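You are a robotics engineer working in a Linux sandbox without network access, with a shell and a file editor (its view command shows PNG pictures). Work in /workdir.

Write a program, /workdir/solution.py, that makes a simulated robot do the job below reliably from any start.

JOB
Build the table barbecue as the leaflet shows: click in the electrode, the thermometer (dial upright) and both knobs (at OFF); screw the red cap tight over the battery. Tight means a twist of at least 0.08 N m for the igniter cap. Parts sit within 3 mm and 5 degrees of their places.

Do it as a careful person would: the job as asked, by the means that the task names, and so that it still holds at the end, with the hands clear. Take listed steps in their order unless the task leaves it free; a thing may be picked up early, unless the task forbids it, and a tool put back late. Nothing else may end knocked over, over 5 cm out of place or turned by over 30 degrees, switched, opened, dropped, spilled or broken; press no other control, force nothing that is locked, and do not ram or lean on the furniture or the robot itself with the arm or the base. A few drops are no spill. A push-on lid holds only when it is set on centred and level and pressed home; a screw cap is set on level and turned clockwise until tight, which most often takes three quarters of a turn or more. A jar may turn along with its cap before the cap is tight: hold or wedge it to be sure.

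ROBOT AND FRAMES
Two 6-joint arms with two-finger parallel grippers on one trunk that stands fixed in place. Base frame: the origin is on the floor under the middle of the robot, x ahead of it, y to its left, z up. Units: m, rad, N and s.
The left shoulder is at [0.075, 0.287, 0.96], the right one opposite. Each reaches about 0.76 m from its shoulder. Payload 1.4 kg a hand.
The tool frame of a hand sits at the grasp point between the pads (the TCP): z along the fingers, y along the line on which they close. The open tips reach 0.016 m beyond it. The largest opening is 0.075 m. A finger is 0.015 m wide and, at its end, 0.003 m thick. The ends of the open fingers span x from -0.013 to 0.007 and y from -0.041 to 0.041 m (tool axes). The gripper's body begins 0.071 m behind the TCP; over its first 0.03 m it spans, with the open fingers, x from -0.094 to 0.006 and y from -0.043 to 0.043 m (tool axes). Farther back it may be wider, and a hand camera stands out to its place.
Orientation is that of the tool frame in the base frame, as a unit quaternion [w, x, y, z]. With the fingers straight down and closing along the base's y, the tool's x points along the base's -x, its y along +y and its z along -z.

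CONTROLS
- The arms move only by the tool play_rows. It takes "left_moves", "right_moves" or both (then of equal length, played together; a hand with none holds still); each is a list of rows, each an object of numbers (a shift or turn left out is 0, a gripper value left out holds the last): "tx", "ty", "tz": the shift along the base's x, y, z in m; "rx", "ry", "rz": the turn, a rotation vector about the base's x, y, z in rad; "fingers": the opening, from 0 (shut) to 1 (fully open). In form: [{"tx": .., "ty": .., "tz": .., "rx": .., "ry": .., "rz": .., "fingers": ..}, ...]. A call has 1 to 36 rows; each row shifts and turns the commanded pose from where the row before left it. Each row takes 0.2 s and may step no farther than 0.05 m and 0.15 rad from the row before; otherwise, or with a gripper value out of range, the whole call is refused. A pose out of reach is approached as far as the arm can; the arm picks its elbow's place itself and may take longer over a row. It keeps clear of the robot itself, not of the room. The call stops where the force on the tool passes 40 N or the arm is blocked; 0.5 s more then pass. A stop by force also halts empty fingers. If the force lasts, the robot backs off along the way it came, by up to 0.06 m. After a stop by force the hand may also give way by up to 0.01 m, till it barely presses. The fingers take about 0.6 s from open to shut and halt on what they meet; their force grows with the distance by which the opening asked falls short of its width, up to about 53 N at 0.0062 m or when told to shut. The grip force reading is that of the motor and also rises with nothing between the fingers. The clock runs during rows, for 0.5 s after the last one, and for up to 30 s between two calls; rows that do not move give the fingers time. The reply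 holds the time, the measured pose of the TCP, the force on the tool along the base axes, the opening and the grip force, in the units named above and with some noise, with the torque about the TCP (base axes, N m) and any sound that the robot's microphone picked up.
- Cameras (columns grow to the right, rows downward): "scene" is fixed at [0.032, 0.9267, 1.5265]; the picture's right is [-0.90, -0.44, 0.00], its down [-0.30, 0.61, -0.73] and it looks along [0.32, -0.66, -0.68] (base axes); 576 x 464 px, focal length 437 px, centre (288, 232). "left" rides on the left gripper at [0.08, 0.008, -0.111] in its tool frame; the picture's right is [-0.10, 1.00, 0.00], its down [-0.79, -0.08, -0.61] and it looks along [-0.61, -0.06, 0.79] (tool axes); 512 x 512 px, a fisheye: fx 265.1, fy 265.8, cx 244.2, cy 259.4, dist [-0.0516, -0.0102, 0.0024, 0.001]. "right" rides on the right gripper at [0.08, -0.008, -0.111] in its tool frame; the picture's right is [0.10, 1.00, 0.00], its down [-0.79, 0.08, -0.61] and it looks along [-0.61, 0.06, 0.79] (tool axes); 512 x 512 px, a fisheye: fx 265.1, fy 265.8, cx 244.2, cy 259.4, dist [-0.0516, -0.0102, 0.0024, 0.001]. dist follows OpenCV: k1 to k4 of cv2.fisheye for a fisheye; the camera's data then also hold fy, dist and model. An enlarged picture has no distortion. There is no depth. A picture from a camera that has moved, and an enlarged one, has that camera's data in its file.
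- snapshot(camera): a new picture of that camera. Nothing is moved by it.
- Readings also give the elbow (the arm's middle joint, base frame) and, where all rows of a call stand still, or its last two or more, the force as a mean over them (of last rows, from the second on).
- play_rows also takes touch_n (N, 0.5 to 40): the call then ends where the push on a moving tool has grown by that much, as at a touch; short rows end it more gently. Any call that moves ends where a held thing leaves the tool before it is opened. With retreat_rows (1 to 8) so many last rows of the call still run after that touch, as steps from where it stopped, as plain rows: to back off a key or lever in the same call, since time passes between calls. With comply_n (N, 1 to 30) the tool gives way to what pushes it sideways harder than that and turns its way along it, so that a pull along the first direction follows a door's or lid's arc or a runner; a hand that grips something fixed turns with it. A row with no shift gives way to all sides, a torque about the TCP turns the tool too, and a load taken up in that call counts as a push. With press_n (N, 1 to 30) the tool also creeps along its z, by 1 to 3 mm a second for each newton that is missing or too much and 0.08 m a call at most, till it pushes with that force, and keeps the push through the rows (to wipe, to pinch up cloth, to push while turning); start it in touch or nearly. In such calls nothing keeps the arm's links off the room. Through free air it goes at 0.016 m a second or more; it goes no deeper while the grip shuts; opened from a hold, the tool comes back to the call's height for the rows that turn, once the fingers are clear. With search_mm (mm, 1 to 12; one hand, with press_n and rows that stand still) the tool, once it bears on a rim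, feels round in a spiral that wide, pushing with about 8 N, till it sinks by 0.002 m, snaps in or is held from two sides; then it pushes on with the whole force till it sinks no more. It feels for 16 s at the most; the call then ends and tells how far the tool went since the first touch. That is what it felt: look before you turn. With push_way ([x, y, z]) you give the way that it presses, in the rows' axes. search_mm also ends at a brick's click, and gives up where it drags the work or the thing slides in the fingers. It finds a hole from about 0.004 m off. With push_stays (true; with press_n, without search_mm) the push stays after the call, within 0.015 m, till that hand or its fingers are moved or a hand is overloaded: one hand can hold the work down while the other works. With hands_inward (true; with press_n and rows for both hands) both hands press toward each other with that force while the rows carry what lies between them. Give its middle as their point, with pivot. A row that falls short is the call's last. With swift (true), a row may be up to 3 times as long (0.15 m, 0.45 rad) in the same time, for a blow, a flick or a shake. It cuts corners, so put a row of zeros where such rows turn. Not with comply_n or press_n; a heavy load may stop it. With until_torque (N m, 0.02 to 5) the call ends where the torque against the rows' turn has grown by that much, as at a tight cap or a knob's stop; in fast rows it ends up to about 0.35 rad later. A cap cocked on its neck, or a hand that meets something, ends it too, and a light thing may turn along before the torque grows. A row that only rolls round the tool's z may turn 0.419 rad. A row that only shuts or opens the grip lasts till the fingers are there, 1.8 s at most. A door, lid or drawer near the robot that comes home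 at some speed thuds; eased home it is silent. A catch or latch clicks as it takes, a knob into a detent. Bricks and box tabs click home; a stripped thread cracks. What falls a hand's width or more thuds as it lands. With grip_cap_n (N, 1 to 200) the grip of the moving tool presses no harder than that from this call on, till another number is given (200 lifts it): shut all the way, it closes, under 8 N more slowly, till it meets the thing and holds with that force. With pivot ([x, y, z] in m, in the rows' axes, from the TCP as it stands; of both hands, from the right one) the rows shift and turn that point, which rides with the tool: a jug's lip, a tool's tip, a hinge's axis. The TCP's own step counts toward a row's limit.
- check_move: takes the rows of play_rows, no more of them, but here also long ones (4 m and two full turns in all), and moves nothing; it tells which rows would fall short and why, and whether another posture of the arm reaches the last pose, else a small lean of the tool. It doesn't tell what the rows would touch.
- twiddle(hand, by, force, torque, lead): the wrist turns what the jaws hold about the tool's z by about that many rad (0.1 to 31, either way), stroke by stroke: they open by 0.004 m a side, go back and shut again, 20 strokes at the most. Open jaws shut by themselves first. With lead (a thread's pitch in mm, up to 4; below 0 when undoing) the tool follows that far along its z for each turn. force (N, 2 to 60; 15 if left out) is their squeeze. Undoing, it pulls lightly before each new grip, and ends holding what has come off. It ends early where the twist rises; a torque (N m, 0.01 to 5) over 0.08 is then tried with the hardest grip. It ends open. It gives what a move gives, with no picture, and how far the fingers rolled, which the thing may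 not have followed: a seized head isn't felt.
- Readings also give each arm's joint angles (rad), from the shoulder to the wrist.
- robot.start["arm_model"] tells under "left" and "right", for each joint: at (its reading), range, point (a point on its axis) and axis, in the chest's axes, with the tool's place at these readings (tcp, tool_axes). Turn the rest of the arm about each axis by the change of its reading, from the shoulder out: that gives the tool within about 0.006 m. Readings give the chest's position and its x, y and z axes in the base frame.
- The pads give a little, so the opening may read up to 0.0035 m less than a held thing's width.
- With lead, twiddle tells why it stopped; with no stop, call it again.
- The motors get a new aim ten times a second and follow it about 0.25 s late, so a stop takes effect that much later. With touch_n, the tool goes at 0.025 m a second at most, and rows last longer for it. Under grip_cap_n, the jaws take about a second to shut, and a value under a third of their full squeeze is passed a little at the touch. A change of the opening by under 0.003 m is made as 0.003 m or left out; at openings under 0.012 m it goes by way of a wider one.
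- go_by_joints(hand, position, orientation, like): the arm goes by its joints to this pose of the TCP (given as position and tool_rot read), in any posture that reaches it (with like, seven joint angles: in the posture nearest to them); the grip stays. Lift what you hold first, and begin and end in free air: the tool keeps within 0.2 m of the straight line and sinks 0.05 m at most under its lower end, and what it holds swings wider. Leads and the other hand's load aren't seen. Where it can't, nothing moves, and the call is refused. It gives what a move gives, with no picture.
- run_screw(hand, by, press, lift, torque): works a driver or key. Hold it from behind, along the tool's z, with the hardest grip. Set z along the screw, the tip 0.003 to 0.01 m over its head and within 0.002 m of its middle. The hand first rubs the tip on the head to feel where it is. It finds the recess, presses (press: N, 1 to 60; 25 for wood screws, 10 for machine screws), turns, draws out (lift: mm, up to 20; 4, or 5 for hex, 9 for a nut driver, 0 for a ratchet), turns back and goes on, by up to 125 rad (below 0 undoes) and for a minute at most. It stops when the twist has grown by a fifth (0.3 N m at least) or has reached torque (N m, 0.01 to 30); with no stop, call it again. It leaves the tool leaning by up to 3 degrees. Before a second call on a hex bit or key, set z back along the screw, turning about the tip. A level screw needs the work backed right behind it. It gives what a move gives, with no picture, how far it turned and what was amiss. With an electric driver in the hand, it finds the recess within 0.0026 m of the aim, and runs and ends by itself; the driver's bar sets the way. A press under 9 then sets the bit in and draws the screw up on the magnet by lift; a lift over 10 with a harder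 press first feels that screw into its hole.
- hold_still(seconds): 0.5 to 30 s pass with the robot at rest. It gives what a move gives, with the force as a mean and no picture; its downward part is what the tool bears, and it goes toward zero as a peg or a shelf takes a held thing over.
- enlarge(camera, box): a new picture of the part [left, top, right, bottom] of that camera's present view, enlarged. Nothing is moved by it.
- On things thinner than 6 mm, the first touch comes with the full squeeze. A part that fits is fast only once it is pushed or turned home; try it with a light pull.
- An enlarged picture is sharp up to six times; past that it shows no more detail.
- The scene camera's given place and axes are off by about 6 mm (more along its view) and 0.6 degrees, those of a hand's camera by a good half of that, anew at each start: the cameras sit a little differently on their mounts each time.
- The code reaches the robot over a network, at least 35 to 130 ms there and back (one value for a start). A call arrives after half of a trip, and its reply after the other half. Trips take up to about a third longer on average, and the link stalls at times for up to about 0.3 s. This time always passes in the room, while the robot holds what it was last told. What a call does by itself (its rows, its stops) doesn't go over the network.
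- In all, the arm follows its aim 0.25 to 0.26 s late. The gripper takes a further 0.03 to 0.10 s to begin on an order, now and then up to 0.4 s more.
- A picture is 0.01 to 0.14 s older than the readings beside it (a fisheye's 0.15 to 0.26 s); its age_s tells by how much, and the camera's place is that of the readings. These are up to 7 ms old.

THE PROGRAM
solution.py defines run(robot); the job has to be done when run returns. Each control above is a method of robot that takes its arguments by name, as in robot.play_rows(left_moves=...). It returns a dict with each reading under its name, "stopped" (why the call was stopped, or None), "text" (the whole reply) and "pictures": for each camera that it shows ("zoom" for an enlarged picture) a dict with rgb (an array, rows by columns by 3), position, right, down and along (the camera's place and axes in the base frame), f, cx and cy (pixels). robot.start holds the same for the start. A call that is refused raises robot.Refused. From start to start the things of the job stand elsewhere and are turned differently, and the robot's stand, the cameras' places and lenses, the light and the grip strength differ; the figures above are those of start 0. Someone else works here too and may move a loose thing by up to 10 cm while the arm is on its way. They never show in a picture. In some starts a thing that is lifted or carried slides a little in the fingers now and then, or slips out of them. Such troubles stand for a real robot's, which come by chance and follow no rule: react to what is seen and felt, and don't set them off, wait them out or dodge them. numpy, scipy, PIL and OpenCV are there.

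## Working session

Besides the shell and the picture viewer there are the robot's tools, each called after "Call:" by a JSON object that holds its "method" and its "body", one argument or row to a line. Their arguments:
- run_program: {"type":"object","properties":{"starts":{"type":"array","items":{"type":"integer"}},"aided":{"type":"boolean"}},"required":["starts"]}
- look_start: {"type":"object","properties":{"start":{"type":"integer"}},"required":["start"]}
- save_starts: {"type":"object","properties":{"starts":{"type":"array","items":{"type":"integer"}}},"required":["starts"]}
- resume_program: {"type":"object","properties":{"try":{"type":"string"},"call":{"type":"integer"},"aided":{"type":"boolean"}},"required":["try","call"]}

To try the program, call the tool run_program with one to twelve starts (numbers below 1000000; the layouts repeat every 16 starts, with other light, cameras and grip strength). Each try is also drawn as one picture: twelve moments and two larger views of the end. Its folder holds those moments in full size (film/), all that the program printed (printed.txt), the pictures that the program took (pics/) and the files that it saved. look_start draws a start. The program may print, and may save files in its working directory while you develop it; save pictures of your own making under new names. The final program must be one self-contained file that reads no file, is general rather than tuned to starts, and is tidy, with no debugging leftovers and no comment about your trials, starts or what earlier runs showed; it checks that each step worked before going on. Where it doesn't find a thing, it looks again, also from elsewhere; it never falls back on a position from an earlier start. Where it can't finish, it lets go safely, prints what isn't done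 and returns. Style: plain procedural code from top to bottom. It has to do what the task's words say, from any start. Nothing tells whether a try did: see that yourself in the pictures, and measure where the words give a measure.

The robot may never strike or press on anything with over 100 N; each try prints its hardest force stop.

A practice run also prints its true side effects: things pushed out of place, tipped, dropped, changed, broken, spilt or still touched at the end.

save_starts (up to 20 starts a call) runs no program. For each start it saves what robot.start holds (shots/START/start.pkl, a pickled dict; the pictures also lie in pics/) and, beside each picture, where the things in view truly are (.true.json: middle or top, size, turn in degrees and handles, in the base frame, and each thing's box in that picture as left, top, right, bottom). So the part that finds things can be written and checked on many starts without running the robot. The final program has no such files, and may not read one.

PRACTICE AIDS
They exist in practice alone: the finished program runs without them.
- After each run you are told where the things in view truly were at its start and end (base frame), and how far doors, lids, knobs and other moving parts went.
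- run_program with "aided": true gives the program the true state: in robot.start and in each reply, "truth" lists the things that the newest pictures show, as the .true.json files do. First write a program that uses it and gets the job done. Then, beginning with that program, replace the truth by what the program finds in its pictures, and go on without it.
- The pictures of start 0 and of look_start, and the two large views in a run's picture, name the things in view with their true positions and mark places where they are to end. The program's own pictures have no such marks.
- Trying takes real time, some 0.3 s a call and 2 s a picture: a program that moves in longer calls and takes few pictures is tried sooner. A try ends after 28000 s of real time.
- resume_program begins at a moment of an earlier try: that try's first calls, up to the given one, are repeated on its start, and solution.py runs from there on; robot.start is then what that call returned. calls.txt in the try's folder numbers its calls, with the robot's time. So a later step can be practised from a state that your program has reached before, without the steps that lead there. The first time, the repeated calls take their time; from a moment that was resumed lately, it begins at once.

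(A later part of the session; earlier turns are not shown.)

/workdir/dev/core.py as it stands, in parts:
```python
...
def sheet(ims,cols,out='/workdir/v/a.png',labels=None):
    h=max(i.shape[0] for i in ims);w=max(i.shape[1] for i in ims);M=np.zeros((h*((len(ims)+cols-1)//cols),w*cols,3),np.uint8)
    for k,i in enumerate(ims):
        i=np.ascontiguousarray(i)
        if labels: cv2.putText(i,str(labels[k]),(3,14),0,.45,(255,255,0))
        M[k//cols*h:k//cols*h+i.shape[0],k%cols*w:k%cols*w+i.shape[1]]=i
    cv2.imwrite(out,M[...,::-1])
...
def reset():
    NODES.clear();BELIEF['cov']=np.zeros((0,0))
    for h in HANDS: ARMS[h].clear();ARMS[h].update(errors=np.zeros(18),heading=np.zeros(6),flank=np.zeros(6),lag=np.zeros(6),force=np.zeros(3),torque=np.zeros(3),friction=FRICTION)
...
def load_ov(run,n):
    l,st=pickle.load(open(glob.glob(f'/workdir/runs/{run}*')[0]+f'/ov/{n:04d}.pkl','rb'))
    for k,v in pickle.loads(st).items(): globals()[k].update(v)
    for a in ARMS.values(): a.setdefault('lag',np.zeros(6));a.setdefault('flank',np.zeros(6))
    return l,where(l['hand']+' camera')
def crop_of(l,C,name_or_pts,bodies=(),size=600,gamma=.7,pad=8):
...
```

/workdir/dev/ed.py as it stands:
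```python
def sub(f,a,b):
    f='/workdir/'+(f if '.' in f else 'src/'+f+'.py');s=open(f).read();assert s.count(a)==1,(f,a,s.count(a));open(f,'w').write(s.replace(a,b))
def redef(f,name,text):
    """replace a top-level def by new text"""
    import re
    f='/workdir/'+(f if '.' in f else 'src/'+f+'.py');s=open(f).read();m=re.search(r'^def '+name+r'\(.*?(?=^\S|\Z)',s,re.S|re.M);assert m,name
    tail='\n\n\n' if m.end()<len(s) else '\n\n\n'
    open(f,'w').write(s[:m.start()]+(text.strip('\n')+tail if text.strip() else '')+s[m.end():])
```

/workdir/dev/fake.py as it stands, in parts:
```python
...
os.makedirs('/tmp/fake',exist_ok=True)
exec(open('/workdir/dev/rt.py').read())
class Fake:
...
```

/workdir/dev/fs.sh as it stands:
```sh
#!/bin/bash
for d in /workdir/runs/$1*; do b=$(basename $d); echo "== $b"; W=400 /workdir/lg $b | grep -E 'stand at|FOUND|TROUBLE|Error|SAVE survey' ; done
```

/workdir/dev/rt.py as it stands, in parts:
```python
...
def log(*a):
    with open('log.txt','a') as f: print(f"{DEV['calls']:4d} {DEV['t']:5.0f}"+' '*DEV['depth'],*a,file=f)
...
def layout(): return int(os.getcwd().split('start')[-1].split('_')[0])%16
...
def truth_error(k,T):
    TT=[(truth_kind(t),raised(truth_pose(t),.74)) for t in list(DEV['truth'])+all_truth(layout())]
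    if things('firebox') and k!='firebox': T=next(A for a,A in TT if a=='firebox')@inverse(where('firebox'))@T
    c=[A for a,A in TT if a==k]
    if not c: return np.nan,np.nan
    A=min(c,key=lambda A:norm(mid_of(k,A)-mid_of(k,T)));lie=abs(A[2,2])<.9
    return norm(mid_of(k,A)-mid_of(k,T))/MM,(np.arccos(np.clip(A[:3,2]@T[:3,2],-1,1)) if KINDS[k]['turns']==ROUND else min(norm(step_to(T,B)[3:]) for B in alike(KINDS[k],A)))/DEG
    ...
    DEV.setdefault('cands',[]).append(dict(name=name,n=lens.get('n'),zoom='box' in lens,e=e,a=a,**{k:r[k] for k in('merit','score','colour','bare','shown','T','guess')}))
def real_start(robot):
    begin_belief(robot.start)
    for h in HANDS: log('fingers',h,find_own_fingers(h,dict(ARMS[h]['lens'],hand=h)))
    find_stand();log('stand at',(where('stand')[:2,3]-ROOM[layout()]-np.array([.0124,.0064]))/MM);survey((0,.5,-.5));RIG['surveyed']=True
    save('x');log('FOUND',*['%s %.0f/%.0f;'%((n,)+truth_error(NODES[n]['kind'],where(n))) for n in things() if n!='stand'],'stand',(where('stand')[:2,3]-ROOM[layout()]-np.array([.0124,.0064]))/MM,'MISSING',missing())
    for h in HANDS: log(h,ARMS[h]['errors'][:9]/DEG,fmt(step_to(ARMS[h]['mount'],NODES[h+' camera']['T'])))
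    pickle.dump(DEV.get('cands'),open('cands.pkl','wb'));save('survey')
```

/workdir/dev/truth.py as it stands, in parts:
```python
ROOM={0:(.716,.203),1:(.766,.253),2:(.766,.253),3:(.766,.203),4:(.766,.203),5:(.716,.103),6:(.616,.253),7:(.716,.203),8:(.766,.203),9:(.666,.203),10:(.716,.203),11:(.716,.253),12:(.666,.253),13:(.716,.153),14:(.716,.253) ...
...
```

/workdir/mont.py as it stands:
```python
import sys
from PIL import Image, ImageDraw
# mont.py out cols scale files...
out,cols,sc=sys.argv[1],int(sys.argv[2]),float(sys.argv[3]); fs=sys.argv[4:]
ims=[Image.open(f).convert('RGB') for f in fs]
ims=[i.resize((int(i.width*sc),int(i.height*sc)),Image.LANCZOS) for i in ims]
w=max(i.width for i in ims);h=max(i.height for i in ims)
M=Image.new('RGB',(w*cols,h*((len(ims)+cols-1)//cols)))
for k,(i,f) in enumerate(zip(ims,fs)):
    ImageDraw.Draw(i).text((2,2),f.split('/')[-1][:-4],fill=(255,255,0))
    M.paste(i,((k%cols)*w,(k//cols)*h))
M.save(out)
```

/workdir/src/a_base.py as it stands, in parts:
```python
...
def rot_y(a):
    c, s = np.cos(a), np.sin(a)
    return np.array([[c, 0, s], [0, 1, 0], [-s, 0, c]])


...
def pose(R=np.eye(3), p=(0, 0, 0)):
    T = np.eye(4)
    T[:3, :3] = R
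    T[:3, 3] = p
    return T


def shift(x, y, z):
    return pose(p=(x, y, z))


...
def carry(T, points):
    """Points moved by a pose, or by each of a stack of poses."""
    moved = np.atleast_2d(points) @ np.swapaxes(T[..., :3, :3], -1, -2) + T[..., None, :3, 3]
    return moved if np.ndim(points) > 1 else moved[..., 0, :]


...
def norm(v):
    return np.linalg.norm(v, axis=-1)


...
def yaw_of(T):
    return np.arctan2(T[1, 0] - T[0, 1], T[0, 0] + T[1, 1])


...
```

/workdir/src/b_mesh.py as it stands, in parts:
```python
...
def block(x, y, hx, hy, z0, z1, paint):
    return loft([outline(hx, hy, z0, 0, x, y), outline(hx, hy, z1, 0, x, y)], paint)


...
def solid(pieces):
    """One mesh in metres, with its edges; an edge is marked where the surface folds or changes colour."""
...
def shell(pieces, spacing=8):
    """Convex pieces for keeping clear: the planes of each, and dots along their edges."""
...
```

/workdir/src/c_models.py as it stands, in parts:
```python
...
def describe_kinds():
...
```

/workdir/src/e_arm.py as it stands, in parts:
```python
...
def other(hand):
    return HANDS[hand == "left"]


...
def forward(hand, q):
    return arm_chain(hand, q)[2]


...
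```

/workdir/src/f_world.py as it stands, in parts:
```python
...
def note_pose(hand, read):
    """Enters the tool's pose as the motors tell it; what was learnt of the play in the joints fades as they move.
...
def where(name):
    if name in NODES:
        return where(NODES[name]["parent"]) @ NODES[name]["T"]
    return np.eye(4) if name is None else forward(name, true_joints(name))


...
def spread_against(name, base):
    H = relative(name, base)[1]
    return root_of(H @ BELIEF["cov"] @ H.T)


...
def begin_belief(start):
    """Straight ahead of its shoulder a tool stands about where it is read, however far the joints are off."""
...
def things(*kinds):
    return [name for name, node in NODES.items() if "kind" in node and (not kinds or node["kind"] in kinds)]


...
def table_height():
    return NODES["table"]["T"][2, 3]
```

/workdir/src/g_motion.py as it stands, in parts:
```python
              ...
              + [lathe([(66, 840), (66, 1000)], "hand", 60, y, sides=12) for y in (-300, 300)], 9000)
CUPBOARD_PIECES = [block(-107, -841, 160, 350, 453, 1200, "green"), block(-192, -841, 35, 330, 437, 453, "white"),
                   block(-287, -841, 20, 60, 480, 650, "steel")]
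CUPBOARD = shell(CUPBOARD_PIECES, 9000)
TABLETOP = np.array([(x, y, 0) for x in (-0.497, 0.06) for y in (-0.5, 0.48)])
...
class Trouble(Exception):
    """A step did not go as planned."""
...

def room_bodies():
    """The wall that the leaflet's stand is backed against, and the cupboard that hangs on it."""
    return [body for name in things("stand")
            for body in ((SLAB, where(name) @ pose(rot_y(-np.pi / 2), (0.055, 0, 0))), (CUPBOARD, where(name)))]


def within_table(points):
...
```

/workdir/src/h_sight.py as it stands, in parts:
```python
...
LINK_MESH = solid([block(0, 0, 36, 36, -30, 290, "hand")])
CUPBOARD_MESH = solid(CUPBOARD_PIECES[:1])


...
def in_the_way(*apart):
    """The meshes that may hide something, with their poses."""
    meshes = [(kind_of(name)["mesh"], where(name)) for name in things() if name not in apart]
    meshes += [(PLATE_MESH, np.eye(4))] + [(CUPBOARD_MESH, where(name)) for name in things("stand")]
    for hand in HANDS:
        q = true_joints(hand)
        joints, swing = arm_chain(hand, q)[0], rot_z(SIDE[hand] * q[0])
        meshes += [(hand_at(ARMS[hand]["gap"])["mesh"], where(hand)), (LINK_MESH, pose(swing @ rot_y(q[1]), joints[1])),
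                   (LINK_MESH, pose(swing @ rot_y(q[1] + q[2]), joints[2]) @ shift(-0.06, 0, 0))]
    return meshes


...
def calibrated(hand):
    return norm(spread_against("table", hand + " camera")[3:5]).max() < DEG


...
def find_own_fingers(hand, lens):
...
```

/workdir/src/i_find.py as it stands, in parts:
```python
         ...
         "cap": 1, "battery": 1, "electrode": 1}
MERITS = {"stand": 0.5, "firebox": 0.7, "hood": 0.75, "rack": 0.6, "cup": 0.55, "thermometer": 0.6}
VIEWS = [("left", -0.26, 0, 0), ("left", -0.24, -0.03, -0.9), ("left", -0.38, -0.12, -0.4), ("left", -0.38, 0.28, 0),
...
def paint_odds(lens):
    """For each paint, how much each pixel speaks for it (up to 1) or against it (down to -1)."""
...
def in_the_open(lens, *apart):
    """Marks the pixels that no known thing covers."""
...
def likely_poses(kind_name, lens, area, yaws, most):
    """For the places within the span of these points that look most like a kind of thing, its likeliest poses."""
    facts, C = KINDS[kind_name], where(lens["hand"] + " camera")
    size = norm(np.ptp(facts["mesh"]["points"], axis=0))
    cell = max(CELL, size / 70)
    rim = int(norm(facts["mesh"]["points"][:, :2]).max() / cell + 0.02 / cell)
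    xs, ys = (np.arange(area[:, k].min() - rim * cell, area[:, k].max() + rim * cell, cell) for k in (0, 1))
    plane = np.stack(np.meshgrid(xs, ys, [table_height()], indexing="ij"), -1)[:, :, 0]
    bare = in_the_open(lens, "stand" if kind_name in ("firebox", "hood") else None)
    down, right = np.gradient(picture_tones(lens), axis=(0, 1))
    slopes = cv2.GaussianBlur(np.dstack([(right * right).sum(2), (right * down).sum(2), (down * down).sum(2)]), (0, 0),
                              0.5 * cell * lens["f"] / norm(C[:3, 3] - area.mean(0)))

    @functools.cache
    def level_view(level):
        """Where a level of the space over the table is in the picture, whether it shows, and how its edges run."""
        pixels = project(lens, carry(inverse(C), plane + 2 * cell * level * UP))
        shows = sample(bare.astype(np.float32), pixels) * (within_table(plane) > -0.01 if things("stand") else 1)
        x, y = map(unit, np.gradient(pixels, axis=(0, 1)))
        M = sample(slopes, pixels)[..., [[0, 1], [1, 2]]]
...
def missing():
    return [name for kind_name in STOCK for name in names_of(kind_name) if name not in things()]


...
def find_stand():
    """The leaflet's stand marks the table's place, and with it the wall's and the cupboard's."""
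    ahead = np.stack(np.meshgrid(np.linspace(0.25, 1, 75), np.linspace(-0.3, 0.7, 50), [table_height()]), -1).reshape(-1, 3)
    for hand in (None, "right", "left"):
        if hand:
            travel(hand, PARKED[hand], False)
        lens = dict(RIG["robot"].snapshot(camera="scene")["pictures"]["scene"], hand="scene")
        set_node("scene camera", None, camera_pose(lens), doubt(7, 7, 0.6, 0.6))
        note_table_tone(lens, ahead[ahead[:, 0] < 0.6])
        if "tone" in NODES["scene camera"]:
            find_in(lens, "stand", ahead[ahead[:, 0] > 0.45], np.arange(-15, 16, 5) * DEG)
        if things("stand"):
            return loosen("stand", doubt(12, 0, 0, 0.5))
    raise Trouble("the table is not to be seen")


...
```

```bash
cd /workdir; for s in 22 30 21; do W=140 ./lg 038_start$s | head -24|grep -v File; done; python - <<'E'
import pickle
for c in pickle.load(open('/workdir/runs/038_start22/rec.pkl','rb')): print(c[0],c[1],len(c[2].get('right_moves',[])),c[3].get('stopped'),c[3].get('right_position'),c[3].get('text','')[:300])
E
ls runs/038_start30/pics; rm -f v/a.png; python mont.py v/a.png 4 0.8 runs/038_start30/pics/*scene.png runs/038_start22/film/*11*
```

```text
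 0 0 fingers left 0.6509417613175428
 0 0 fingers right 0.6189047614786681
 1 0 cand stand None W m 0.07 s 0.21 c -0.03 b -0.42 v 0.74 err nan nan
 1 0 cand stand None W m 0.00 s 0.40 c 0.13 b -0.60 v 0.20 err nan nan
 1 0 cand stand None W m -0.00 s 0.00 c -1.00 b -1.00 v 0.00 err nan nan
 1 0 TRAVEL right [230. -490. 890.] tilt 0
 2 3 TROUBLE travel the arm met something on its way
 2 3 Traceback (most recent call last):
 DEV['quiet']=True;real_start(robot)
 ~~~~~~~~~~^^^^^^^
 travel(hand, PARKED[hand], False)
 ~~~~~~^^^^^^^^^^^^^^^^^^^^^^^^^^^
 raise Trouble("the arm met something on its way")
<run_path>.Trouble: the arm met something on its way

 0 0 fingers left 0.6298807583487178
 0 0 fingers right 0.6733455700962764
 1 0 cand stand None W m 0.00 s 0.62 c 0.38 b -0.35 v 0.42 err nan nan
 1 0 cand stand None W m 0.25 s 0.32 c -0.02 b -0.21 v 0.86 err nan nan
 1 0 cand stand None W m -0.00 s 0.00 c -1.00 b -1.00 v 0.00 err nan nan
 1 0 TRAVEL right [230. -490. 890.] tilt 0
 3 5 cand stand None W m 0.00 s 0.62 c 0.42 b -0.35 v 0.42 err nan nan
 3 5 cand stand None W m 0.25 s 0.32 c -0.02 b -0.23 v 0.86 err nan nan
 3 5 cand stand None W m -0.00 s 0.00 c -1.00 b -1.00 v 0.00 err nan nan
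 3 5 TRAVEL left [220. 480. 970.] tilt 0
 5 8 cand stand None W m 0.00 s 0.62 c 0.40 b -0.36 v 0.40 err nan nan
 5 8 cand stand None W m 0.20 s 0.29 c -0.07 b -0.20 v 0.64 err nan nan
 5 8 cand stand None W m -0.00 s 0.00 c -1.00 b -1.00 v 0.00 err nan nan
 5 8 Traceback (most recent call last):
 DEV['quiet']=True;real_start(robot)
 ~~~~~~~~~~^^^^^^^
 raise Trouble("the table is not to be seen")
<run_path>.Trouble: the table is not to be seen

 0 0 fingers left 0.49411141630990785
 0 0 fingers right 0.6535556025840445
 1 0 cand stand None W m 0.00 s 0.59 c 0.24 b -0.35 v 0.49 err nan nan
 1 0 cand stand None W m 0.00 s 0.01 c 0.10 b -0.05 v 0.13 err nan nan
 1 0 cand stand None W m 0.21 s 0.37 c 0.04 b -0.61 v 1.00 err nan nan
 1 0 TRAVEL right [230. -490. 890.] tilt 0
 3 4 cand stand None W m 0.63 s 0.67 c 0.48 b -0.77 v 0.97 err nan nan
 3 4 stand at [4.5 -30.1]
 3 4 TRAVEL left [462. 71. 955.] tilt 11
 5 6 Traceback (most recent call last):
 DEV['quiet']=True;real_start(robot)
 ~~~~~~~~~~^^^^^^^
 scan(hand)
 ~~~~^^^^^^
 lens, camera = look_about(hand), hand + " camera"
 ~~~~~~~~~~^^^^^^
 for name in things(*STOCK, "stand") * calibrated(hand):
 ~~~~~~~~~~~~~~~~~~~~~~~~^~~~~~~~~~~~~~~~~~
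1 snapshot 0 None None taken
2 play_rows 13 stopped in row 6 (right hand): the arm was blocked (forearm on something outside); the commanded pose is now the measured one [0.3161, -0.2232, 0.986] time_s: 3.0
left_position: [0.2543, 0.1026, 1.0129]
left_tool_rot: [0.004, 0.004, 1.0, -0.002]
left_force: [0.2, -0.1, -0.3]
left_wrist_torque: [0.0, 0.03, -0.02]
left_finger_gap: 0.0749
left_gripper_force: 0.0
left_joint angles: [0.695, 0.143, 0.0, 1.539, 1.45, 1.573, 0.684]
left_elbow: [0.1039, 0.
000_left.json
000_left.png
000_right.json
000_right.png
000_scene.json
000_scene.png
001_scene.json
001_scene.png
003_scene.json
003_scene.png
005_scene.json
005_scene.png
```

View /workdir/v/a.png

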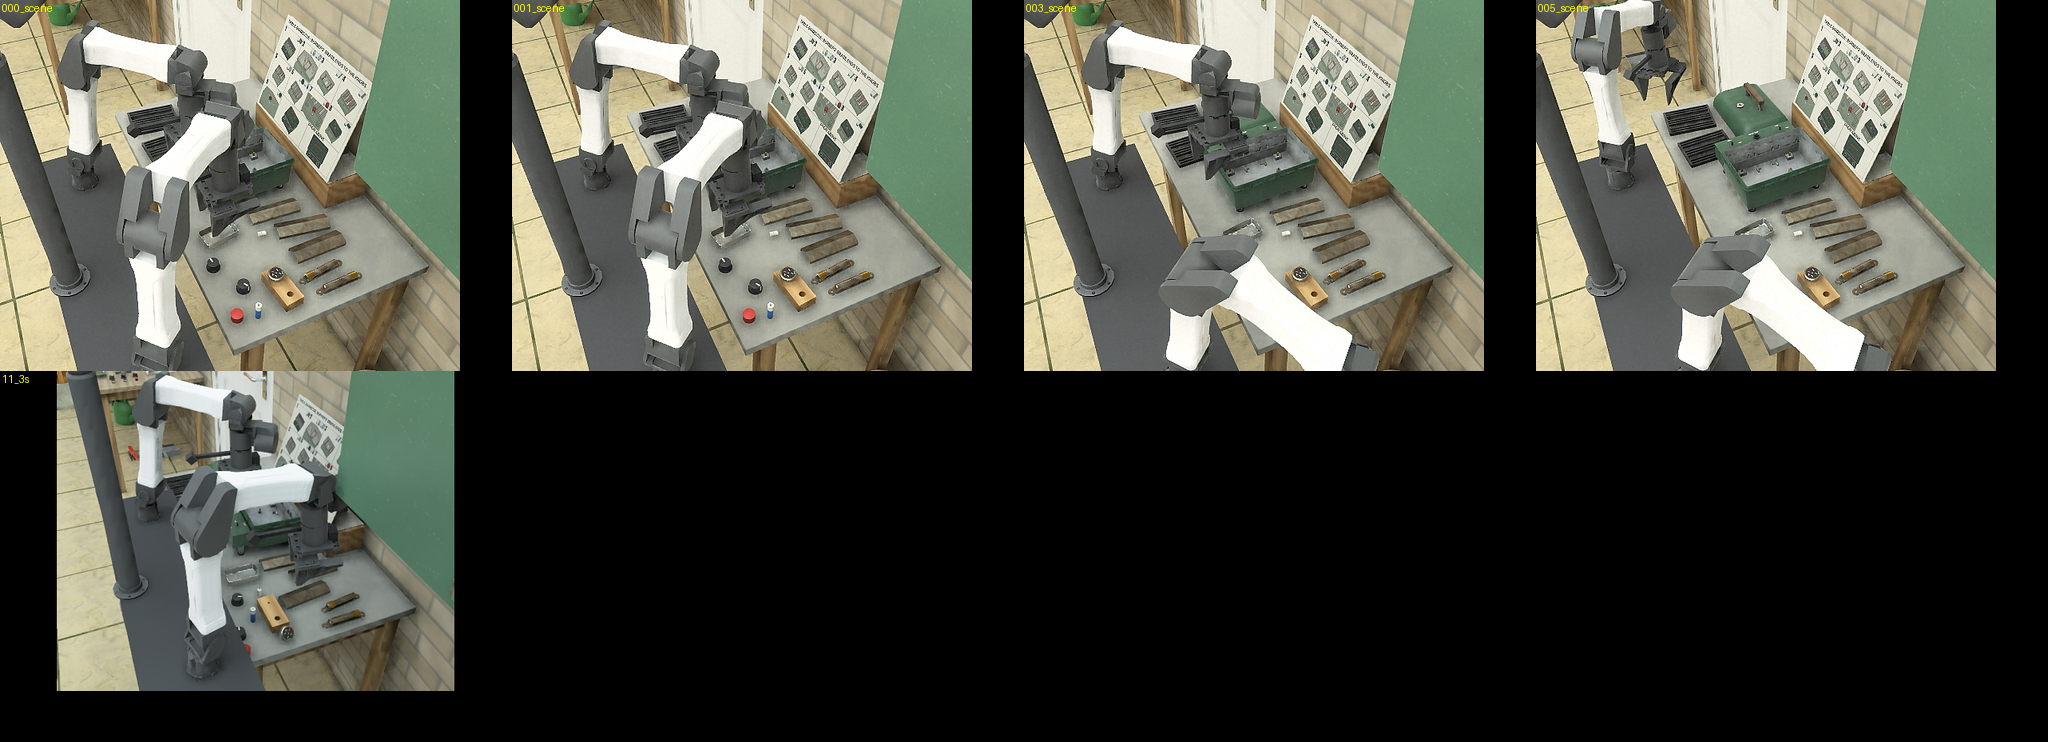

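```bash
cd /workdir; python - <<'E'
exec(open('dev/ed.py').read())
sub('g_motion','''CUPBOARD_PIECES = [block(-107, -841, 160, 350, 453, 1200, "green"), block(-192, -841, 35, 330, 437, 453, "white"),
                   block(-287, -841, 20, 60, 480, 650, "steel")]
CUPBOARD = shell(CUPBOARD_PIECES, 9000)''','''CUPBOARD = shell([block(-107, -841, 160, 350, 453, 1200, "green"), block(-192, -841, 35, 330, 437, 453, "white"),
                  block(-287, -841, 20, 60, 480, 650, "steel")], 9000)
UNKNOWN_ROOM = shell([block(830, -600, 500, 450, 1150, 2000, "table"), block(1000, 0, 550, 2000, 0, 2000, "table")], 9000)''')
redef('g_motion','room_bodies','''def room_bodies():
    """The wall that the leaflet's stand is backed against, and the cupboard that hangs on it."""
    if not things("stand"):
        return [(UNKNOWN_ROOM, np.eye(4))]
    return [(SLAB, where("stand") @ pose(rot_y(-np.pi / 2), (0.055, 0, 0))), (CUPBOARD, where("stand"))]
''')
sub('h_sight','CUPBOARD_MESH = solid(CUPBOARD_PIECES[:1])\n','')
sub('h_sight',''' for name in things() if name not in apart]
    meshes += [(PLATE_MESH, np.eye(4))] + [(CUPBOARD_MESH, where(name)) for name in things("stand")]''',''' for name in things() if name not in apart] + [(PLATE_MESH, np.eye(4))]''')
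sub('h_sight','return norm(spread_against("table", hand + " camera")[3:5]).max() < DEG','return bool(norm(spread_against("table", hand + " camera")[3:5]).max() < DEG)')
sub('i_find','''    bare = in_the_open(lens, "stand" if kind_name in ("firebox", "hood") else None)
''','''    bare = in_the_open(lens, "stand" if kind_name in ("firebox", "hood") else None)
    if kind_name == "stand":
        bare &= cv2.blur(paint_odds(lens)[PAINT_NUMBER["green"]], (21, 21)) < 0.3
''')
E
cat > dev/t40.py <<'E'
exec(open('/workdir/dev/core.py').read());exec(open('/workdir/dev/truth.py').read());describe_kinds()
np.set_printoptions(precision=2)
def REPORT(name,lens,r):
    print(S,f"[{norm(r['guess'][:2,3]-true)*1000:.0f}>{norm(r['T'][:2,3]-true)*1000:.0f} m{r['merit']:.2f} s{r['score']:.2f} c{r['colour']:.2f} {r['shown']:.1f}]",end=' ')
starts=[(S,pickle.load(open(f'/workdir/shots/{S}/start.pkl','rb'))) for S in range(16)]+[(int(f[-6:-4]),pickle.load(open(f,'rb'))['start']) for f in sorted(glob.glob('/workdir/dev/cal*.pkl'))]
class R:
    def snapshot(s,camera): return st
RIG['robot']=R()
def travel(*a): raise Trouble('park')
for S,st in starts:
    if sys.argv[1:] and str(S) not in sys.argv[1:]: continue
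    reset();begin_belief(st);true=np.array(ROOM[S%16])+(.0124,.0064)
    try: find_stand()
    except Trouble as e: print(e)
    print(np.round((where('stand')[:2,3]-true)*1000) if things('stand') else None, round(yaw_of(where('stand'))/DEG,1) if things('stand') else '',round(table_height(),3))
E
time python dev/t40.py 3 5 10 15 18 19 20 21 22 30 0 1
```

```text
0 [26>14 m0.74 s0.76 c0.49 1.0] [ 0. 19.] -0.6 0.74
1 [12>4 m0.75 s0.76 c0.52 1.0] [-1.  9.] -1.1 0.739
3 [24>12 m0.65 s0.68 c0.43 1.0] [ 16. -26.] 0.2 0.738
5 [11>9 m0.56 s0.62 c0.30 0.9] [ -3. -27.] 1.4 0.739
10 [13>24 m0.79 s0.76 c0.52 1.0] [-10. -24.] 0.5 0.74
15 [8>8 m0.68 s0.70 c0.47 1.0] [  2. -14.] 1.0 0.74
18 [25>24 m0.68 s0.71 c0.42 1.0] [  4. -41.] 0.3 0.739
19 [30>17 m0.72 s0.76 c0.41 0.9] [ 11. -34.] 0.5 0.74
20 [24>32 m0.71 s0.66 c0.50 1.0] [ 17. -21.] -0.3 0.738
21 [42>13 m0.53 s0.62 c0.30 1.0] [  5. -30.] 0.8 0.738
22 [13>16 m0.46 s0.56 c0.32 0.8] 22 [268>262 m-0.05 s0.23 c-0.15 0.9] 22 [445>448 m0.06 s0.21 c0.11 0.7] park
None  0.74
30 [42>34 m0.62 s0.64 c0.35 1.0] [35.  7.] -0.1 0.738
real	0m5.833s
user	0m5.520s
sys	0m0.251s
```

```bash
cd /workdir; python - <<'E'
exec(open('dev/ed.py').read())
sub('i_find','''    for hand in (None, "right", "left"):
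        if hand:
            travel(hand, PARKED[hand], False)
''','''    for hand in HANDS[::-1]:
        travel(hand, PARKED[hand], False)
''')
sub('i_find','MERITS = {"stand": 0.5,','MERITS = {"stand": 0.42,')
sub('dev/rt.py',"def real_start(robot):","""_scan=scan
def scan(h):
    _scan(h);log('stand now',(where('stand')[:2,3]-ROOM[layout()]-np.array([.0124,.0064]))/MM,'missing',len(missing()))
def real_start(robot):""")
E
cat > dev/t48.py <<'E'
# offline smoke test of the survey with recorded pictures (zoom = the wide picture again)
import os;os.environ['OPENBLAS_NUM_THREADS']='1'
import sys;S=int(sys.argv[1]);os.makedirs(f'/tmp/x_start{S}',exist_ok=True);os.chdir(f'/tmp/x_start{S}');open('log.txt','w')
exec(open('/workdir/dev/rt.py').read());describe_kinds()
d=pickle.load(open(f'/workdir/dev/cal{S}.pkl','rb'));begin_belief(d['start'])
class R:
    def snapshot(s,camera): return d['start']
RIG['robot']=R()
def travel(*a): pass
def picture(h,around=None): return dict(CUR,**({'box':0} if around is not None else {}))
for h in HANDS: find_own_fingers(h,dict(ARMS[h]['lens'],hand=h))
find_stand()
for v in d['views']:
    CUR=l=v['lens'];h=l['hand'];ARMS[h]['gap']=l['gap'];note_pose(h,shift(*-ARMS[h]['errors'][FOOT])@forward(h,l['q']));note_pose(other(h),PARKED[other(h)]);scan(h)
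print('FOUND',*['%s %.0f/%.0f;'%((n,)+truth_error(NODES[n]['kind'],where(n))) for n in things() if n!='stand'],missing())
E
time python dev/t48.py 22; grep 'stand now' /tmp/x_start22/log.txt
```

```text
FOUND firebox 1/1; hood 2/0; grate 1 3/0; tent 1 3/0; tent 2 2/0; rack nan/nan; burner 1 4/1; cup 1/1; knob 1 4/3; battery 3/0; electrode 670/90; tent 3 48/0; grate 2 6/0; burner 2 4/0; knob 2 3/1; cap 5/0; ['thermometer']
   0     0 stand now [ -3.6 -20.4] missing 12
   0     0 stand now [  5.2 -11.3] missing 7
   0     0 stand now [  0.7 -12. ] missing 5
   0     0 stand now [  0.8 -11.4] missing 5
   0     0 stand now [  1.4 -11.1] missing 5
   0     0 stand now [  0.7 -11.2] missing 5
   0     0 stand now [  0.6 -12.7] missing 5
   0     0 stand now [ -0. -10.] missing 4
   0     0 stand now [-0.5 -9.6] missing 1
   0     0 stand now [ 0.1 -9.4] missing 1
real	0m55.755s
user	0m55.034s
sys	0m0.336s
```

Call:
{"method": "run_program", "body": {
  "starts": [22,21,30,17],
  "aided": true
}}

```text
start 22: the program ran to its end; ended at 159 s after 63 calls; force stops 0; side effects: none; picture: runs/039_start22/film.png
truly, at the start (base frame, m): barbecue firebox middle [0.408, 0.254, 0.799], turned -93.0 degrees; foil grease cup middle [0.275, 0.046, 0.751], turned -91.0 degrees; burner tube middle [0.502, -0.158, 0.751], turned -83.0 degrees; burner tube middle [0.477, -0.216, 0.751], turned 89.0 degrees; flame tent middle [0.424, 0.065, 0.751], turned -93.0 degrees; flame tent middle [0.49, -0.011, 0.751], turned -89.0 degrees; flame tent middle [0.419, -0.092, 0.751], turned -84.0 degrees; half grate middle [0.258, 0.632, 0.747], turned -90.0 degrees; half grate middle [0.253, 0.483, 0.747], turned -90.0 degrees; igniter battery middle [0.244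, -0.126, 0.765], turned 52.0 degrees; barbecue hood middle [0.445, 0.563, 0.793], turned -90.0 degrees; spark electrode middle [0.298, -0.041, 0.755], turned -88.0 degrees; burner knob middle [0.229, -0.045, 0.752], turned -112.0 degrees; burner knob middle [0.192, -0.163, 0.752], turned -11.0 degrees; igniter cap middle [0.186, -0.22, 0.752], turned 52.0 degrees; hood thermometer middle [0.304, -0.204, 0.752], turned -159.0 degrees
truly, at the end (base frame, m): barbecue firebox middle [0.408, 0.254, 0.799], turned -93.0 degrees; foil grease cup middle [0.275, 0.046, 0.751], turned -91.0 degrees; burner tube middle [0.502, -0.158, 0.751], turned -83.0 degrees; burner tube middle [0.477, -0.216, 0.751], turned 89.0 degrees; flame tent middle [0.424, 0.065, 0.751], turned -93.0 degrees; flame tent middle [0.49, -0.011, 0.751], turned -89.0 degrees; flame tent middle [0.419, -0.092, 0.751], turned -84.0 degrees; half grate middle [0.258, 0.632, 0.747], turned -90.0 degrees; half grate middle [0.253, 0.483, 0.747], turned -90.0 degrees; igniter battery middle [0.244, -0.126, 0.765], turned 52.0 degrees; barbecue hood middle [0.445, 0.563, 0.793], turned -90.0 degrees; spark electrode middle [0.298, -0.041, 0.755], turned -88.0 degrees; burner knob middle [0.229, -0.045, 0.752], turned -112.0 degrees; burner knob middle [0.192, -0.163, 0.752], turned -11.0 degrees; igniter cap middle [0.186, -0.22, 0.752], turned 52.0 degrees; hood thermometer middle [0.304, -0.204, 0.752], turned -159.0 degrees

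start 21: the program ran to its end; ended at 296 s after 115 calls; force stops 0; side effects: none; picture: runs/039_start21/film.png
truly, at the start (base frame, m): barbecue firebox middle [0.493, 0.094, 0.799], turned -88.0 degrees; foil grease cup middle [0.301, 0.067, 0.751], turned 155.0 degrees; burner tube middle [0.566, -0.318, 0.751], turned -98.0 degrees; burner tube middle [0.645, -0.372, 0.751], turned -91.0 degrees; flame tent middle [0.54, -0.087, 0.751], turned -90.0 degrees; flame tent middle [0.548, -0.172, 0.751], turned -89.0 degrees; flame tent middle [0.556, -0.246, 0.751], turned -95.0 degrees; half grate middle [0.342, 0.495, 0.747], turned -88.0 degrees; half grate middle [0.345, 0.321, 0.747], turned -92.0 degrees; igniter battery middle [0.434, -0.345, 0.765], turned 37.0 degrees; barbecue hood middle [0.542, 0.394, 0.793], turned -89.0 degrees; spark electrode middle [0.442, -0.155, 0.746], turned -27.0 degrees; burner knob middle [0.29, -0.109, 0.752], turned -105.0 degrees; burner knob middle [0.357, -0.144, 0.752], turned 24.0 degrees; igniter cap middle [0.284, -0.045, 0.752], turned 129.0 degrees; hood thermometer middle [0.399, -0.237, 0.764], turned -90.0 degrees
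truly, at the end (base frame, m): barbecue firebox middle [0.493, 0.094, 0.799], turned -88.0 degrees; foil grease cup middle [0.301, 0.067, 0.751], turned 155.0 degrees; burner tube middle [0.566, -0.318, 0.751], turned -98.0 degrees; burner tube middle [0.645, -0.372, 0.751], turned -91.0 degrees; flame tent middle [0.54, -0.087, 0.751], turned -90.0 degrees; flame tent middle [0.548, -0.172, 0.751], turned -89.0 degrees; flame tent middle [0.556, -0.246, 0.751], turned -95.0 degrees; half grate middle [0.342, 0.495, 0.747], turned -88.0 degrees; half grate middle [0.345, 0.321, 0.747], turned -92.0 degrees; igniter battery middle [0.434, -0.345, 0.765], turned 37.0 degrees; barbecue hood middle [0.542, 0.394, 0.793], turned -89.0 degrees; spark electrode middle [0.442, -0.155, 0.746], turned -27.0 degrees; burner knob middle [0.29, -0.109, 0.752], turned -105.0 degrees; burner knob middle [0.357, -0.144, 0.752], turned 24.0 degrees; hood thermometer middle [0.399, -0.237, 0.764], turned -90.0 degrees; parts block middle [0.399, -0.265, 0.754], turned -90.0 degrees

start 30: the program ran to its end; ended at 156 s after 59 calls; force stops 0; side effects: none; picture: runs/039_start30/film.png
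truly, at the start (base frame, m): barbecue firebox middle [0.479, 0.258, 0.799], turned -178.0 degrees; foil grease cup middle [0.343, 0.068, 0.751], turned -82.0 degrees; burner tube middle [0.531, -0.15, 0.751], turned -84.0 degrees; burner tube middle [0.554, -0.199, 0.751], turned 91.0 degrees; flame tent middle [0.519, 0.084, 0.751], turned -94.0 degrees; flame tent middle [0.564, 0.001, 0.751], turned -100.0 degrees; flame tent middle [0.565, -0.078, 0.751], turned -89.0 degrees; half grate middle [0.35, 0.635, 0.747], turned -96.0 degrees; half grate middle [0.354, 0.468, 0.747], turned -87.0 degrees; igniter battery middle [0.328, -0.196, 0.765], turned -67.0 degrees; barbecue hood middle [0.548, 0.562, 0.793], turned -88.0 degrees; spark electrode middle [0.455, 0.023, 0.746], turned -8.0 degrees; burner knob middle [0.289, -0.021, 0.752], turned 12.0 degrees; burner knob middle [0.331, -0.111, 0.752], turned -150.0 degrees; igniter cap middle [0.282, -0.179, 0.752], turned 103.0 degrees; hood thermometer middle [0.411, -0.129, 0.764], turned -84.0 degrees
truly, at the end (base frame, m): barbecue firebox middle [0.479, 0.258, 0.799], turned -178.0 degrees; foil grease cup middle [0.343, 0.068, 0.751], turned -82.0 degrees; burner tube middle [0.531, -0.15, 0.751], turned -84.0 degrees; burner tube middle [0.554, -0.199, 0.751], turned 91.0 degrees; flame tent middle [0.519, 0.084, 0.751], turned -94.0 degrees; flame tent middle [0.564, 0.001, 0.751], turned -100.0 degrees; flame tent middle [0.565, -0.078, 0.751], turned -89.0 degrees; half grate middle [0.35, 0.635, 0.747], turned -96.0 degrees; half grate middle [0.354, 0.468, 0.747], turned -87.0 degrees; igniter battery middle [0.328, -0.196, 0.765], turned -67.0 degrees; barbecue hood middle [0.548, 0.562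, 0.793], turned -88.0 degrees; spark electrode middle [0.455, 0.023, 0.746], turned -8.0 degrees; burner knob middle [0.289, -0.021, 0.752], turned 12.0 degrees; burner knob middle [0.331, -0.111, 0.752], turned -150.0 degrees; igniter cap middle [0.282, -0.179, 0.752], turned 103.0 degrees; hood thermometer middle [0.411, -0.129, 0.764], turned -84.0 degrees

start 17: the program ran to its end; ended at 173 s after 74 calls; force stops 0; side effects: none; picture: runs/039_start17/film.png
truly, at the start (base frame, m): barbecue firebox middle [0.518, 0.252, 0.799], turned -90.0 degrees; foil grease cup middle [0.35, 0.306, 0.751], turned -2.0 degrees; burner tube middle [0.662, -0.166, 0.751], turned -89.0 degrees; burner tube middle [0.608, -0.218, 0.751], turned -92.0 degrees; flame tent middle [0.605, 0.061, 0.751], turned -90.0 degrees; flame tent middle [0.59, -0.013, 0.751], turned -90.0 degrees; flame tent middle [0.681, -0.086, 0.751], turned -98.0 degrees; half grate middle [0.389, 0.636, 0.747], turned 86.0 degrees; half grate middle [0.402, 0.477, 0.747], turned -93.0 degrees; igniter battery middle [0.361, 0.118, 0.765], turned 11.0 degrees; barbecue hood middle [0.67, 0.606, 0.793], turned -165.0 degrees; spark electrode middle [0.49, 0.082, 0.746], turned 27.0 degrees; burner knob middle [0.4, 0.067, 0.752], turned -44.0 degrees; burner knob middle [0.334, 0.051, 0.752], turned 163.0 degrees; igniter cap middle [0.38, -0.214, 0.752], turned 77.0 degrees; hood thermometer middle [0.439, 0.018, 0.758], turned -106.0 degrees
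truly, at the end (base frame, m): barbecue firebox middle [0.518, 0.252, 0.799], turned -90.0 degrees; foil grease cup middle [0.35, 0.306, 0.751], turned -2.0 degrees; burner tube middle [0.662, -0.166, 0.751], turned -89.0 degrees; burner tube middle [0.608, -0.218, 0.751], turned -92.0 degrees; flame tent middle [0.605, 0.061, 0.751], turned -90.0 degrees; flame tent middle [0.59, -0.013, 0.751], turned -90.0 degrees; flame tent middle [0.681, -0.086, 0.751], turned -98.0 degrees; half grate middle [0.389, 0.636, 0.747], turned 86.0 degrees; half grate middle [0.402, 0.477, 0.747], turned -93.0 degrees; igniter battery middle [0.361, 0.118, 0.765], turned 11.0 degrees; barbecue hood middle [0.67, 0.606, 0.793], turned -165.0 degrees; burner knob middle [0.4, 0.067, 0.752], turned -44.0 degrees; burner knob middle [0.334, 0.051, 0.752], turned 163.0 degrees; igniter cap middle [0.38, -0.214, 0.752], turned 77.0 degrees; hood thermometer middle [0.439, 0.018, 0.758], turned -106.0 degrees; parts block middle [0.4, -0.098, 0.754], turned -110.0 degrees
```

```bash
cd /workdir; dev/fs.sh 039
```

```text
== 039_start17
 8 15 stand at [-12. 14.5]
 74 171 FOUND firebox 3/0; hood 3/1; grate 1 5/0; tent 1 2/0; tent 2 4/1; burner 1 4/0; cup 5/1; thermometer 4/1; knob 1 4/0; battery 2/0; electrode 1/0; tent 3 1/0; rack 6/90; burner 2 4/0; knob 2 1/1; cap 6/0; grate 2 6/0; stand [2.4 -8.] MISSING []
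 74 171 SAVE survey real 238
== 039_start21
 5 6 stand at [4.3 -29.1]
 115 296 FOUND firebox 4/0; hood 1/0; grate 1 4/1; tent 1 3/0; tent 2 2/0; rack 5/90; burner 1 4/0; burner 2 5/0; cup 1/0; knob 1 3/1; knob 2 2/1; cap 3/0; battery 5/0; electrode 3/0; grate 2 10/0; tent 3 3/0; stand [-0.2 -11.3] MISSING ['thermometer']
 115 296 SAVE survey real 355
== 039_start22
 7 13 stand at [-8.7 -24.6]
 63 157 FOUND firebox 0/0; hood 2/0; grate 1 5/0; tent 1 1/0; rack nan/nan; burner 1 2/1; cup 1/0; thermometer 4/63; knob 1 2/2; knob 2 3/1; battery 3/0; electrode 2/0; tent 2 1/0; burner 2 2/0; tent 3 1/0; grate 2 0/0; cap 4/0; stand [-0.1 -10.7] MISSING []
 63 157 SAVE survey real 227
== 039_start30
 8 15 stand at [33. 5.4]
 59 154 FOUND firebox 3/0; hood 3/0; grate 1 6/0; tent 1 1/0; tent 2 1/0; tent 3 1/0; rack nan/nan; burner 1 3/0; cup 1/0; thermometer 7/1; knob 1 0/2; battery 6/0; electrode 1/0; knob 2 3/1; burner 2 2/1; cap 2/0; grate 2 49/0; stand [1.5 -11.5] MISSING []
 59 154 SAVE survey real 206
```

```bash
cd /workdir; W=110 ./lg 039_start21 | grep -E 'cand therm' | awk '$(NF-1)<25'; W=110 ./lg 039_start30 | grep -E 'grate 2'; python - <<'E'
import pickle,glob
import numpy as np
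C=[dict(c,run=f.split('/')[-2]) for f in sorted(glob.glob('/workdir/runs/039*/cands.pkl')) for c in pickle.load(open(f,'rb'))]
for k in 'hood grate tent rack burner cup thermometer knob cap battery electrode'.split():
    z=[c for c in C if c['name'].split()[0]==k and (c['zoom'] or k=='hood')]
    f=lambda c:'%.2f/%.2f'%(c['merit'],c['score'])
    print(k,'T:',*[f(c) for c in z if not c['e']>12],' F:',*[f(c) for c in sorted(z,key=lambda c:-c['merit']) if c['e']>12][:5],len(z))
E
grep -h '"hood thermometer"' -A12 shots/6/pics/000_scene.true.json | tr -d ' \n' | cut -c1-400
```

```text
 50 128 cand thermometer 50 W m -0.00 s 0.00 c -1.00 b -1.00 v 0.00 err 20 90
 75 198 cand thermometer 75 W m 0.42 s 0.45 c -0.08 b 0.56 v 0.81 err 17 92
 30 66 cand grate 2 29 W m 0.83 s 0.47 c 0.91 b 0.29 v 1.00 err 7 1
 31 66 cand grate 2 31 Z m 0.72 s 0.43 c 0.88 b -0.22 v 1.00 err 7 0
 31 66 cand grate 2 29 W m 0.29 s 0.17 c 0.28 b 0.16 v 0.90 err 69 4
 31 66 cand grate 2 29 W m 0.36 s 0.22 c 0.34 b 0.10 v 0.80 err 79 0
 34 78 cand grate 2 34 W m 0.00 s 0.36 c 0.85 b -0.54 v 0.28 err 7 0
 34 78 cand grate 2 34 W m 0.00 s 0.16 c 0.40 b -0.08 v 0.52 err 98 1
 34 78 cand grate 2 34 W m 0.00 s 0.11 c 0.21 b -0.17 v 0.36 err 66 23
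 40 100 cand grate 2 40 W m 0.00 s 0.71 c 0.82 b 0.25 v 0.29 err 13 0
 40 100 cand grate 2 40 W m 0.00 s 0.50 c 0.39 b 0.21 v 0.26 err 37 1
 40 100 cand grate 2 40 W m 0.00 s 0.51 c 0.87 b -0.31 v 0.44 err 70 6
 42 111 cand grate 2 42 W m 0.00 s 0.69 c 1.00 b 0.21 v 0.51 err 5 1
 42 111 cand grate 2 42 W m 0.00 s 0.36 c 0.07 b 0.21 v 0.53 err 68 2
 42 111 cand grate 2 42 W m 0.42 s 0.32 c 0.43 b -0.25 v 1.00 err 69 87
 45 122 cand grate 2 45 W m 0.00 s 0.16 c 0.31 b 0.55 v 0.42 err 363 5
 45 122 cand grate 2 45 W m 0.00 s 0.22 c 0.83 b 0.39 v 0.26 err 282 1
 49 130 cand grate 2 49 W m 0.00 s 0.19 c 0.42 b 0.29 v 0.53 err 354 5
 49 130 cand grate 2 49 W m 0.00 s 0.17 c 0.11 b 0.17 v 0.58 err 392 1
 49 130 cand grate 2 49 W m 0.15 s 0.16 c -0.01 b 0.20 v 0.86 err 389 7
 53 144 cand grate 2 53 W m 0.00 s 0.70 c 0.95 b -0.14 v 0.69 err 3 0
 53 144 cand grate 2 53 W m 0.76 s 0.56 c 0.86 b -0.47 v 0.85 err 51 0
 54 144 cand grate 2 54 Z m 0.80 s 0.56 c 0.58 b 0.51 v 0.97 err 50 0
hood T: 0.94/0.70 0.96/0.67 1.02/0.69 0.82/0.58  F: 0.05/0.21 0.03/0.20 0.00/0.15 -0.00/0.11 0.00/0.10 10
grate T: 1.03/0.66 0.58/0.41 0.68/0.50 0.94/0.55 0.76/0.41 0.62/0.36 0.56/0.38 1.07/0.72 1.01/0.63 0.68/0.42 1.17/0.82 1.02/0.63 0.72/0.43  F: 0.80/0.56 0.64/0.46 0.63/0.27 0.63/0.27 0.43/0.18 20
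tent T: 1.18/0.79 1.12/0.73 0.94/0.71 1.05/0.65 1.12/0.79 1.12/0.82 1.13/0.77 1.06/0.69 1.08/0.69 1.17/0.78 1.18/0.80 1.08/0.71  F: 0.52/0.24 0.48/0.22 0.47/0.31 0.40/0.25 0.40/0.24 17
rack T: 0.89/0.64 0.74/0.65 0.91/0.65 0.64/0.45 0.65/0.49  F: 5
burner T: 0.74/0.49 0.81/0.55 0.79/0.52 0.75/0.53 0.79/0.51 0.86/0.61 0.80/0.53  F: 0.76/0.48 0.37/0.37 9
cup T: 0.55/0.57 0.73/0.66 0.74/0.72 0.67/0.66  F: 0.45/0.59 5
thermometer T: 0.72/0.60 0.79/0.70 0.73/0.74  F: 0.57/0.56 0.57/0.46 0.55/0.55 0.52/0.42 0.52/0.42 34
knob T: 1.15/0.84 1.09/0.76 1.04/0.74 1.01/0.69 1.10/0.81 1.15/0.84 1.10/0.86 1.12/0.85  F: 0.52/0.37 9
cap T: 1.19/0.80 1.17/0.78 1.17/0.79 1.22/0.82  F: 4
battery T: 0.95/0.75 0.99/0.76 0.92/0.74 0.93/0.70  F: 0.69/0.45 5
electrode T: 0.60/0.47 0.98/0.77 0.74/0.74 0.76/0.66  F: 0.67/0.62 0.55/0.35 0.53/0.34 0.50/0.40 0.40/0.36 15
{"time_s":0.0,"things":[{"name":"barbecuefirebox","centre":[0.407,0.254,0.799],"size":[0.272,0.243,0.118],"yaw":-93.0,"tilt":0,"foot_top_z":[0.74,0.858],"box":[169,144,308,267]},{"name":"foilgreasecup","centre":[0.275,0.046,0.751],"size":[0.056,0.099,0.022],"yaw":-91.0,"tilt":0,"foot_top_z":[0.74,0.762],"box":[299,161,338,186]},{"name":"burnertube","centre":[0.502,-0.158,0.751],"size":[0.02,0.132,
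```

```bash
cd /workdir; cat > dev/t49.py <<'E'
exec(open('/workdir/dev/core.py').read());describe_kinds()
# t49 run-prefix 'python condition on c' [max] : shows the candidates
C=[dict(c,run=f.split('/')[-2]) for f in sorted(glob.glob(f'/workdir/runs/{sys.argv[1]}*/cands.pkl')) for c in pickle.load(open(f,'rb'))]
ims=[];lab=[]
for c in C:
    k=c['name'].split()[0]
    if c['n'] and eval(sys.argv[2]):
        l,Cm=load_ov(c['run'],c['n']);b=KINDS[k]['shell'];pts=carry(c['T'],np.stack(np.meshgrid(*zip(b['low'],b['high'])),-1).reshape(-1,3))
        ims.append(crop_of(l,Cm,pts,[(KINDS[k]['mesh'],c['T'])],int(sys.argv[4]) if sys.argv[4:] else 360,.8));lab.append(f"{c['run'][9:]} {c['n']} {k} m{c['merit']:.2f} s{c['score']:.2f} c{c['colour']:.2f} e{c['e']:.0f}/{c['a']:.0f}")
n=int(sys.argv[3]) if sys.argv[3:] else 12
sheet(ims[:n],min(4,len(ims)),labels=lab)
E
rm -f v/a.png; python dev/t49.py 039 "c['zoom'] and ((k=='grate' and c['score']<.5 and c['e']<12) or (k=='burner' and c['score']<.5 and c['merit']>.7) or (k in('electrode','battery') and .59<c['merit']<.7) or (k=='cup' and c['merit']<.6))" 12 400
```

```text
(no output)
```

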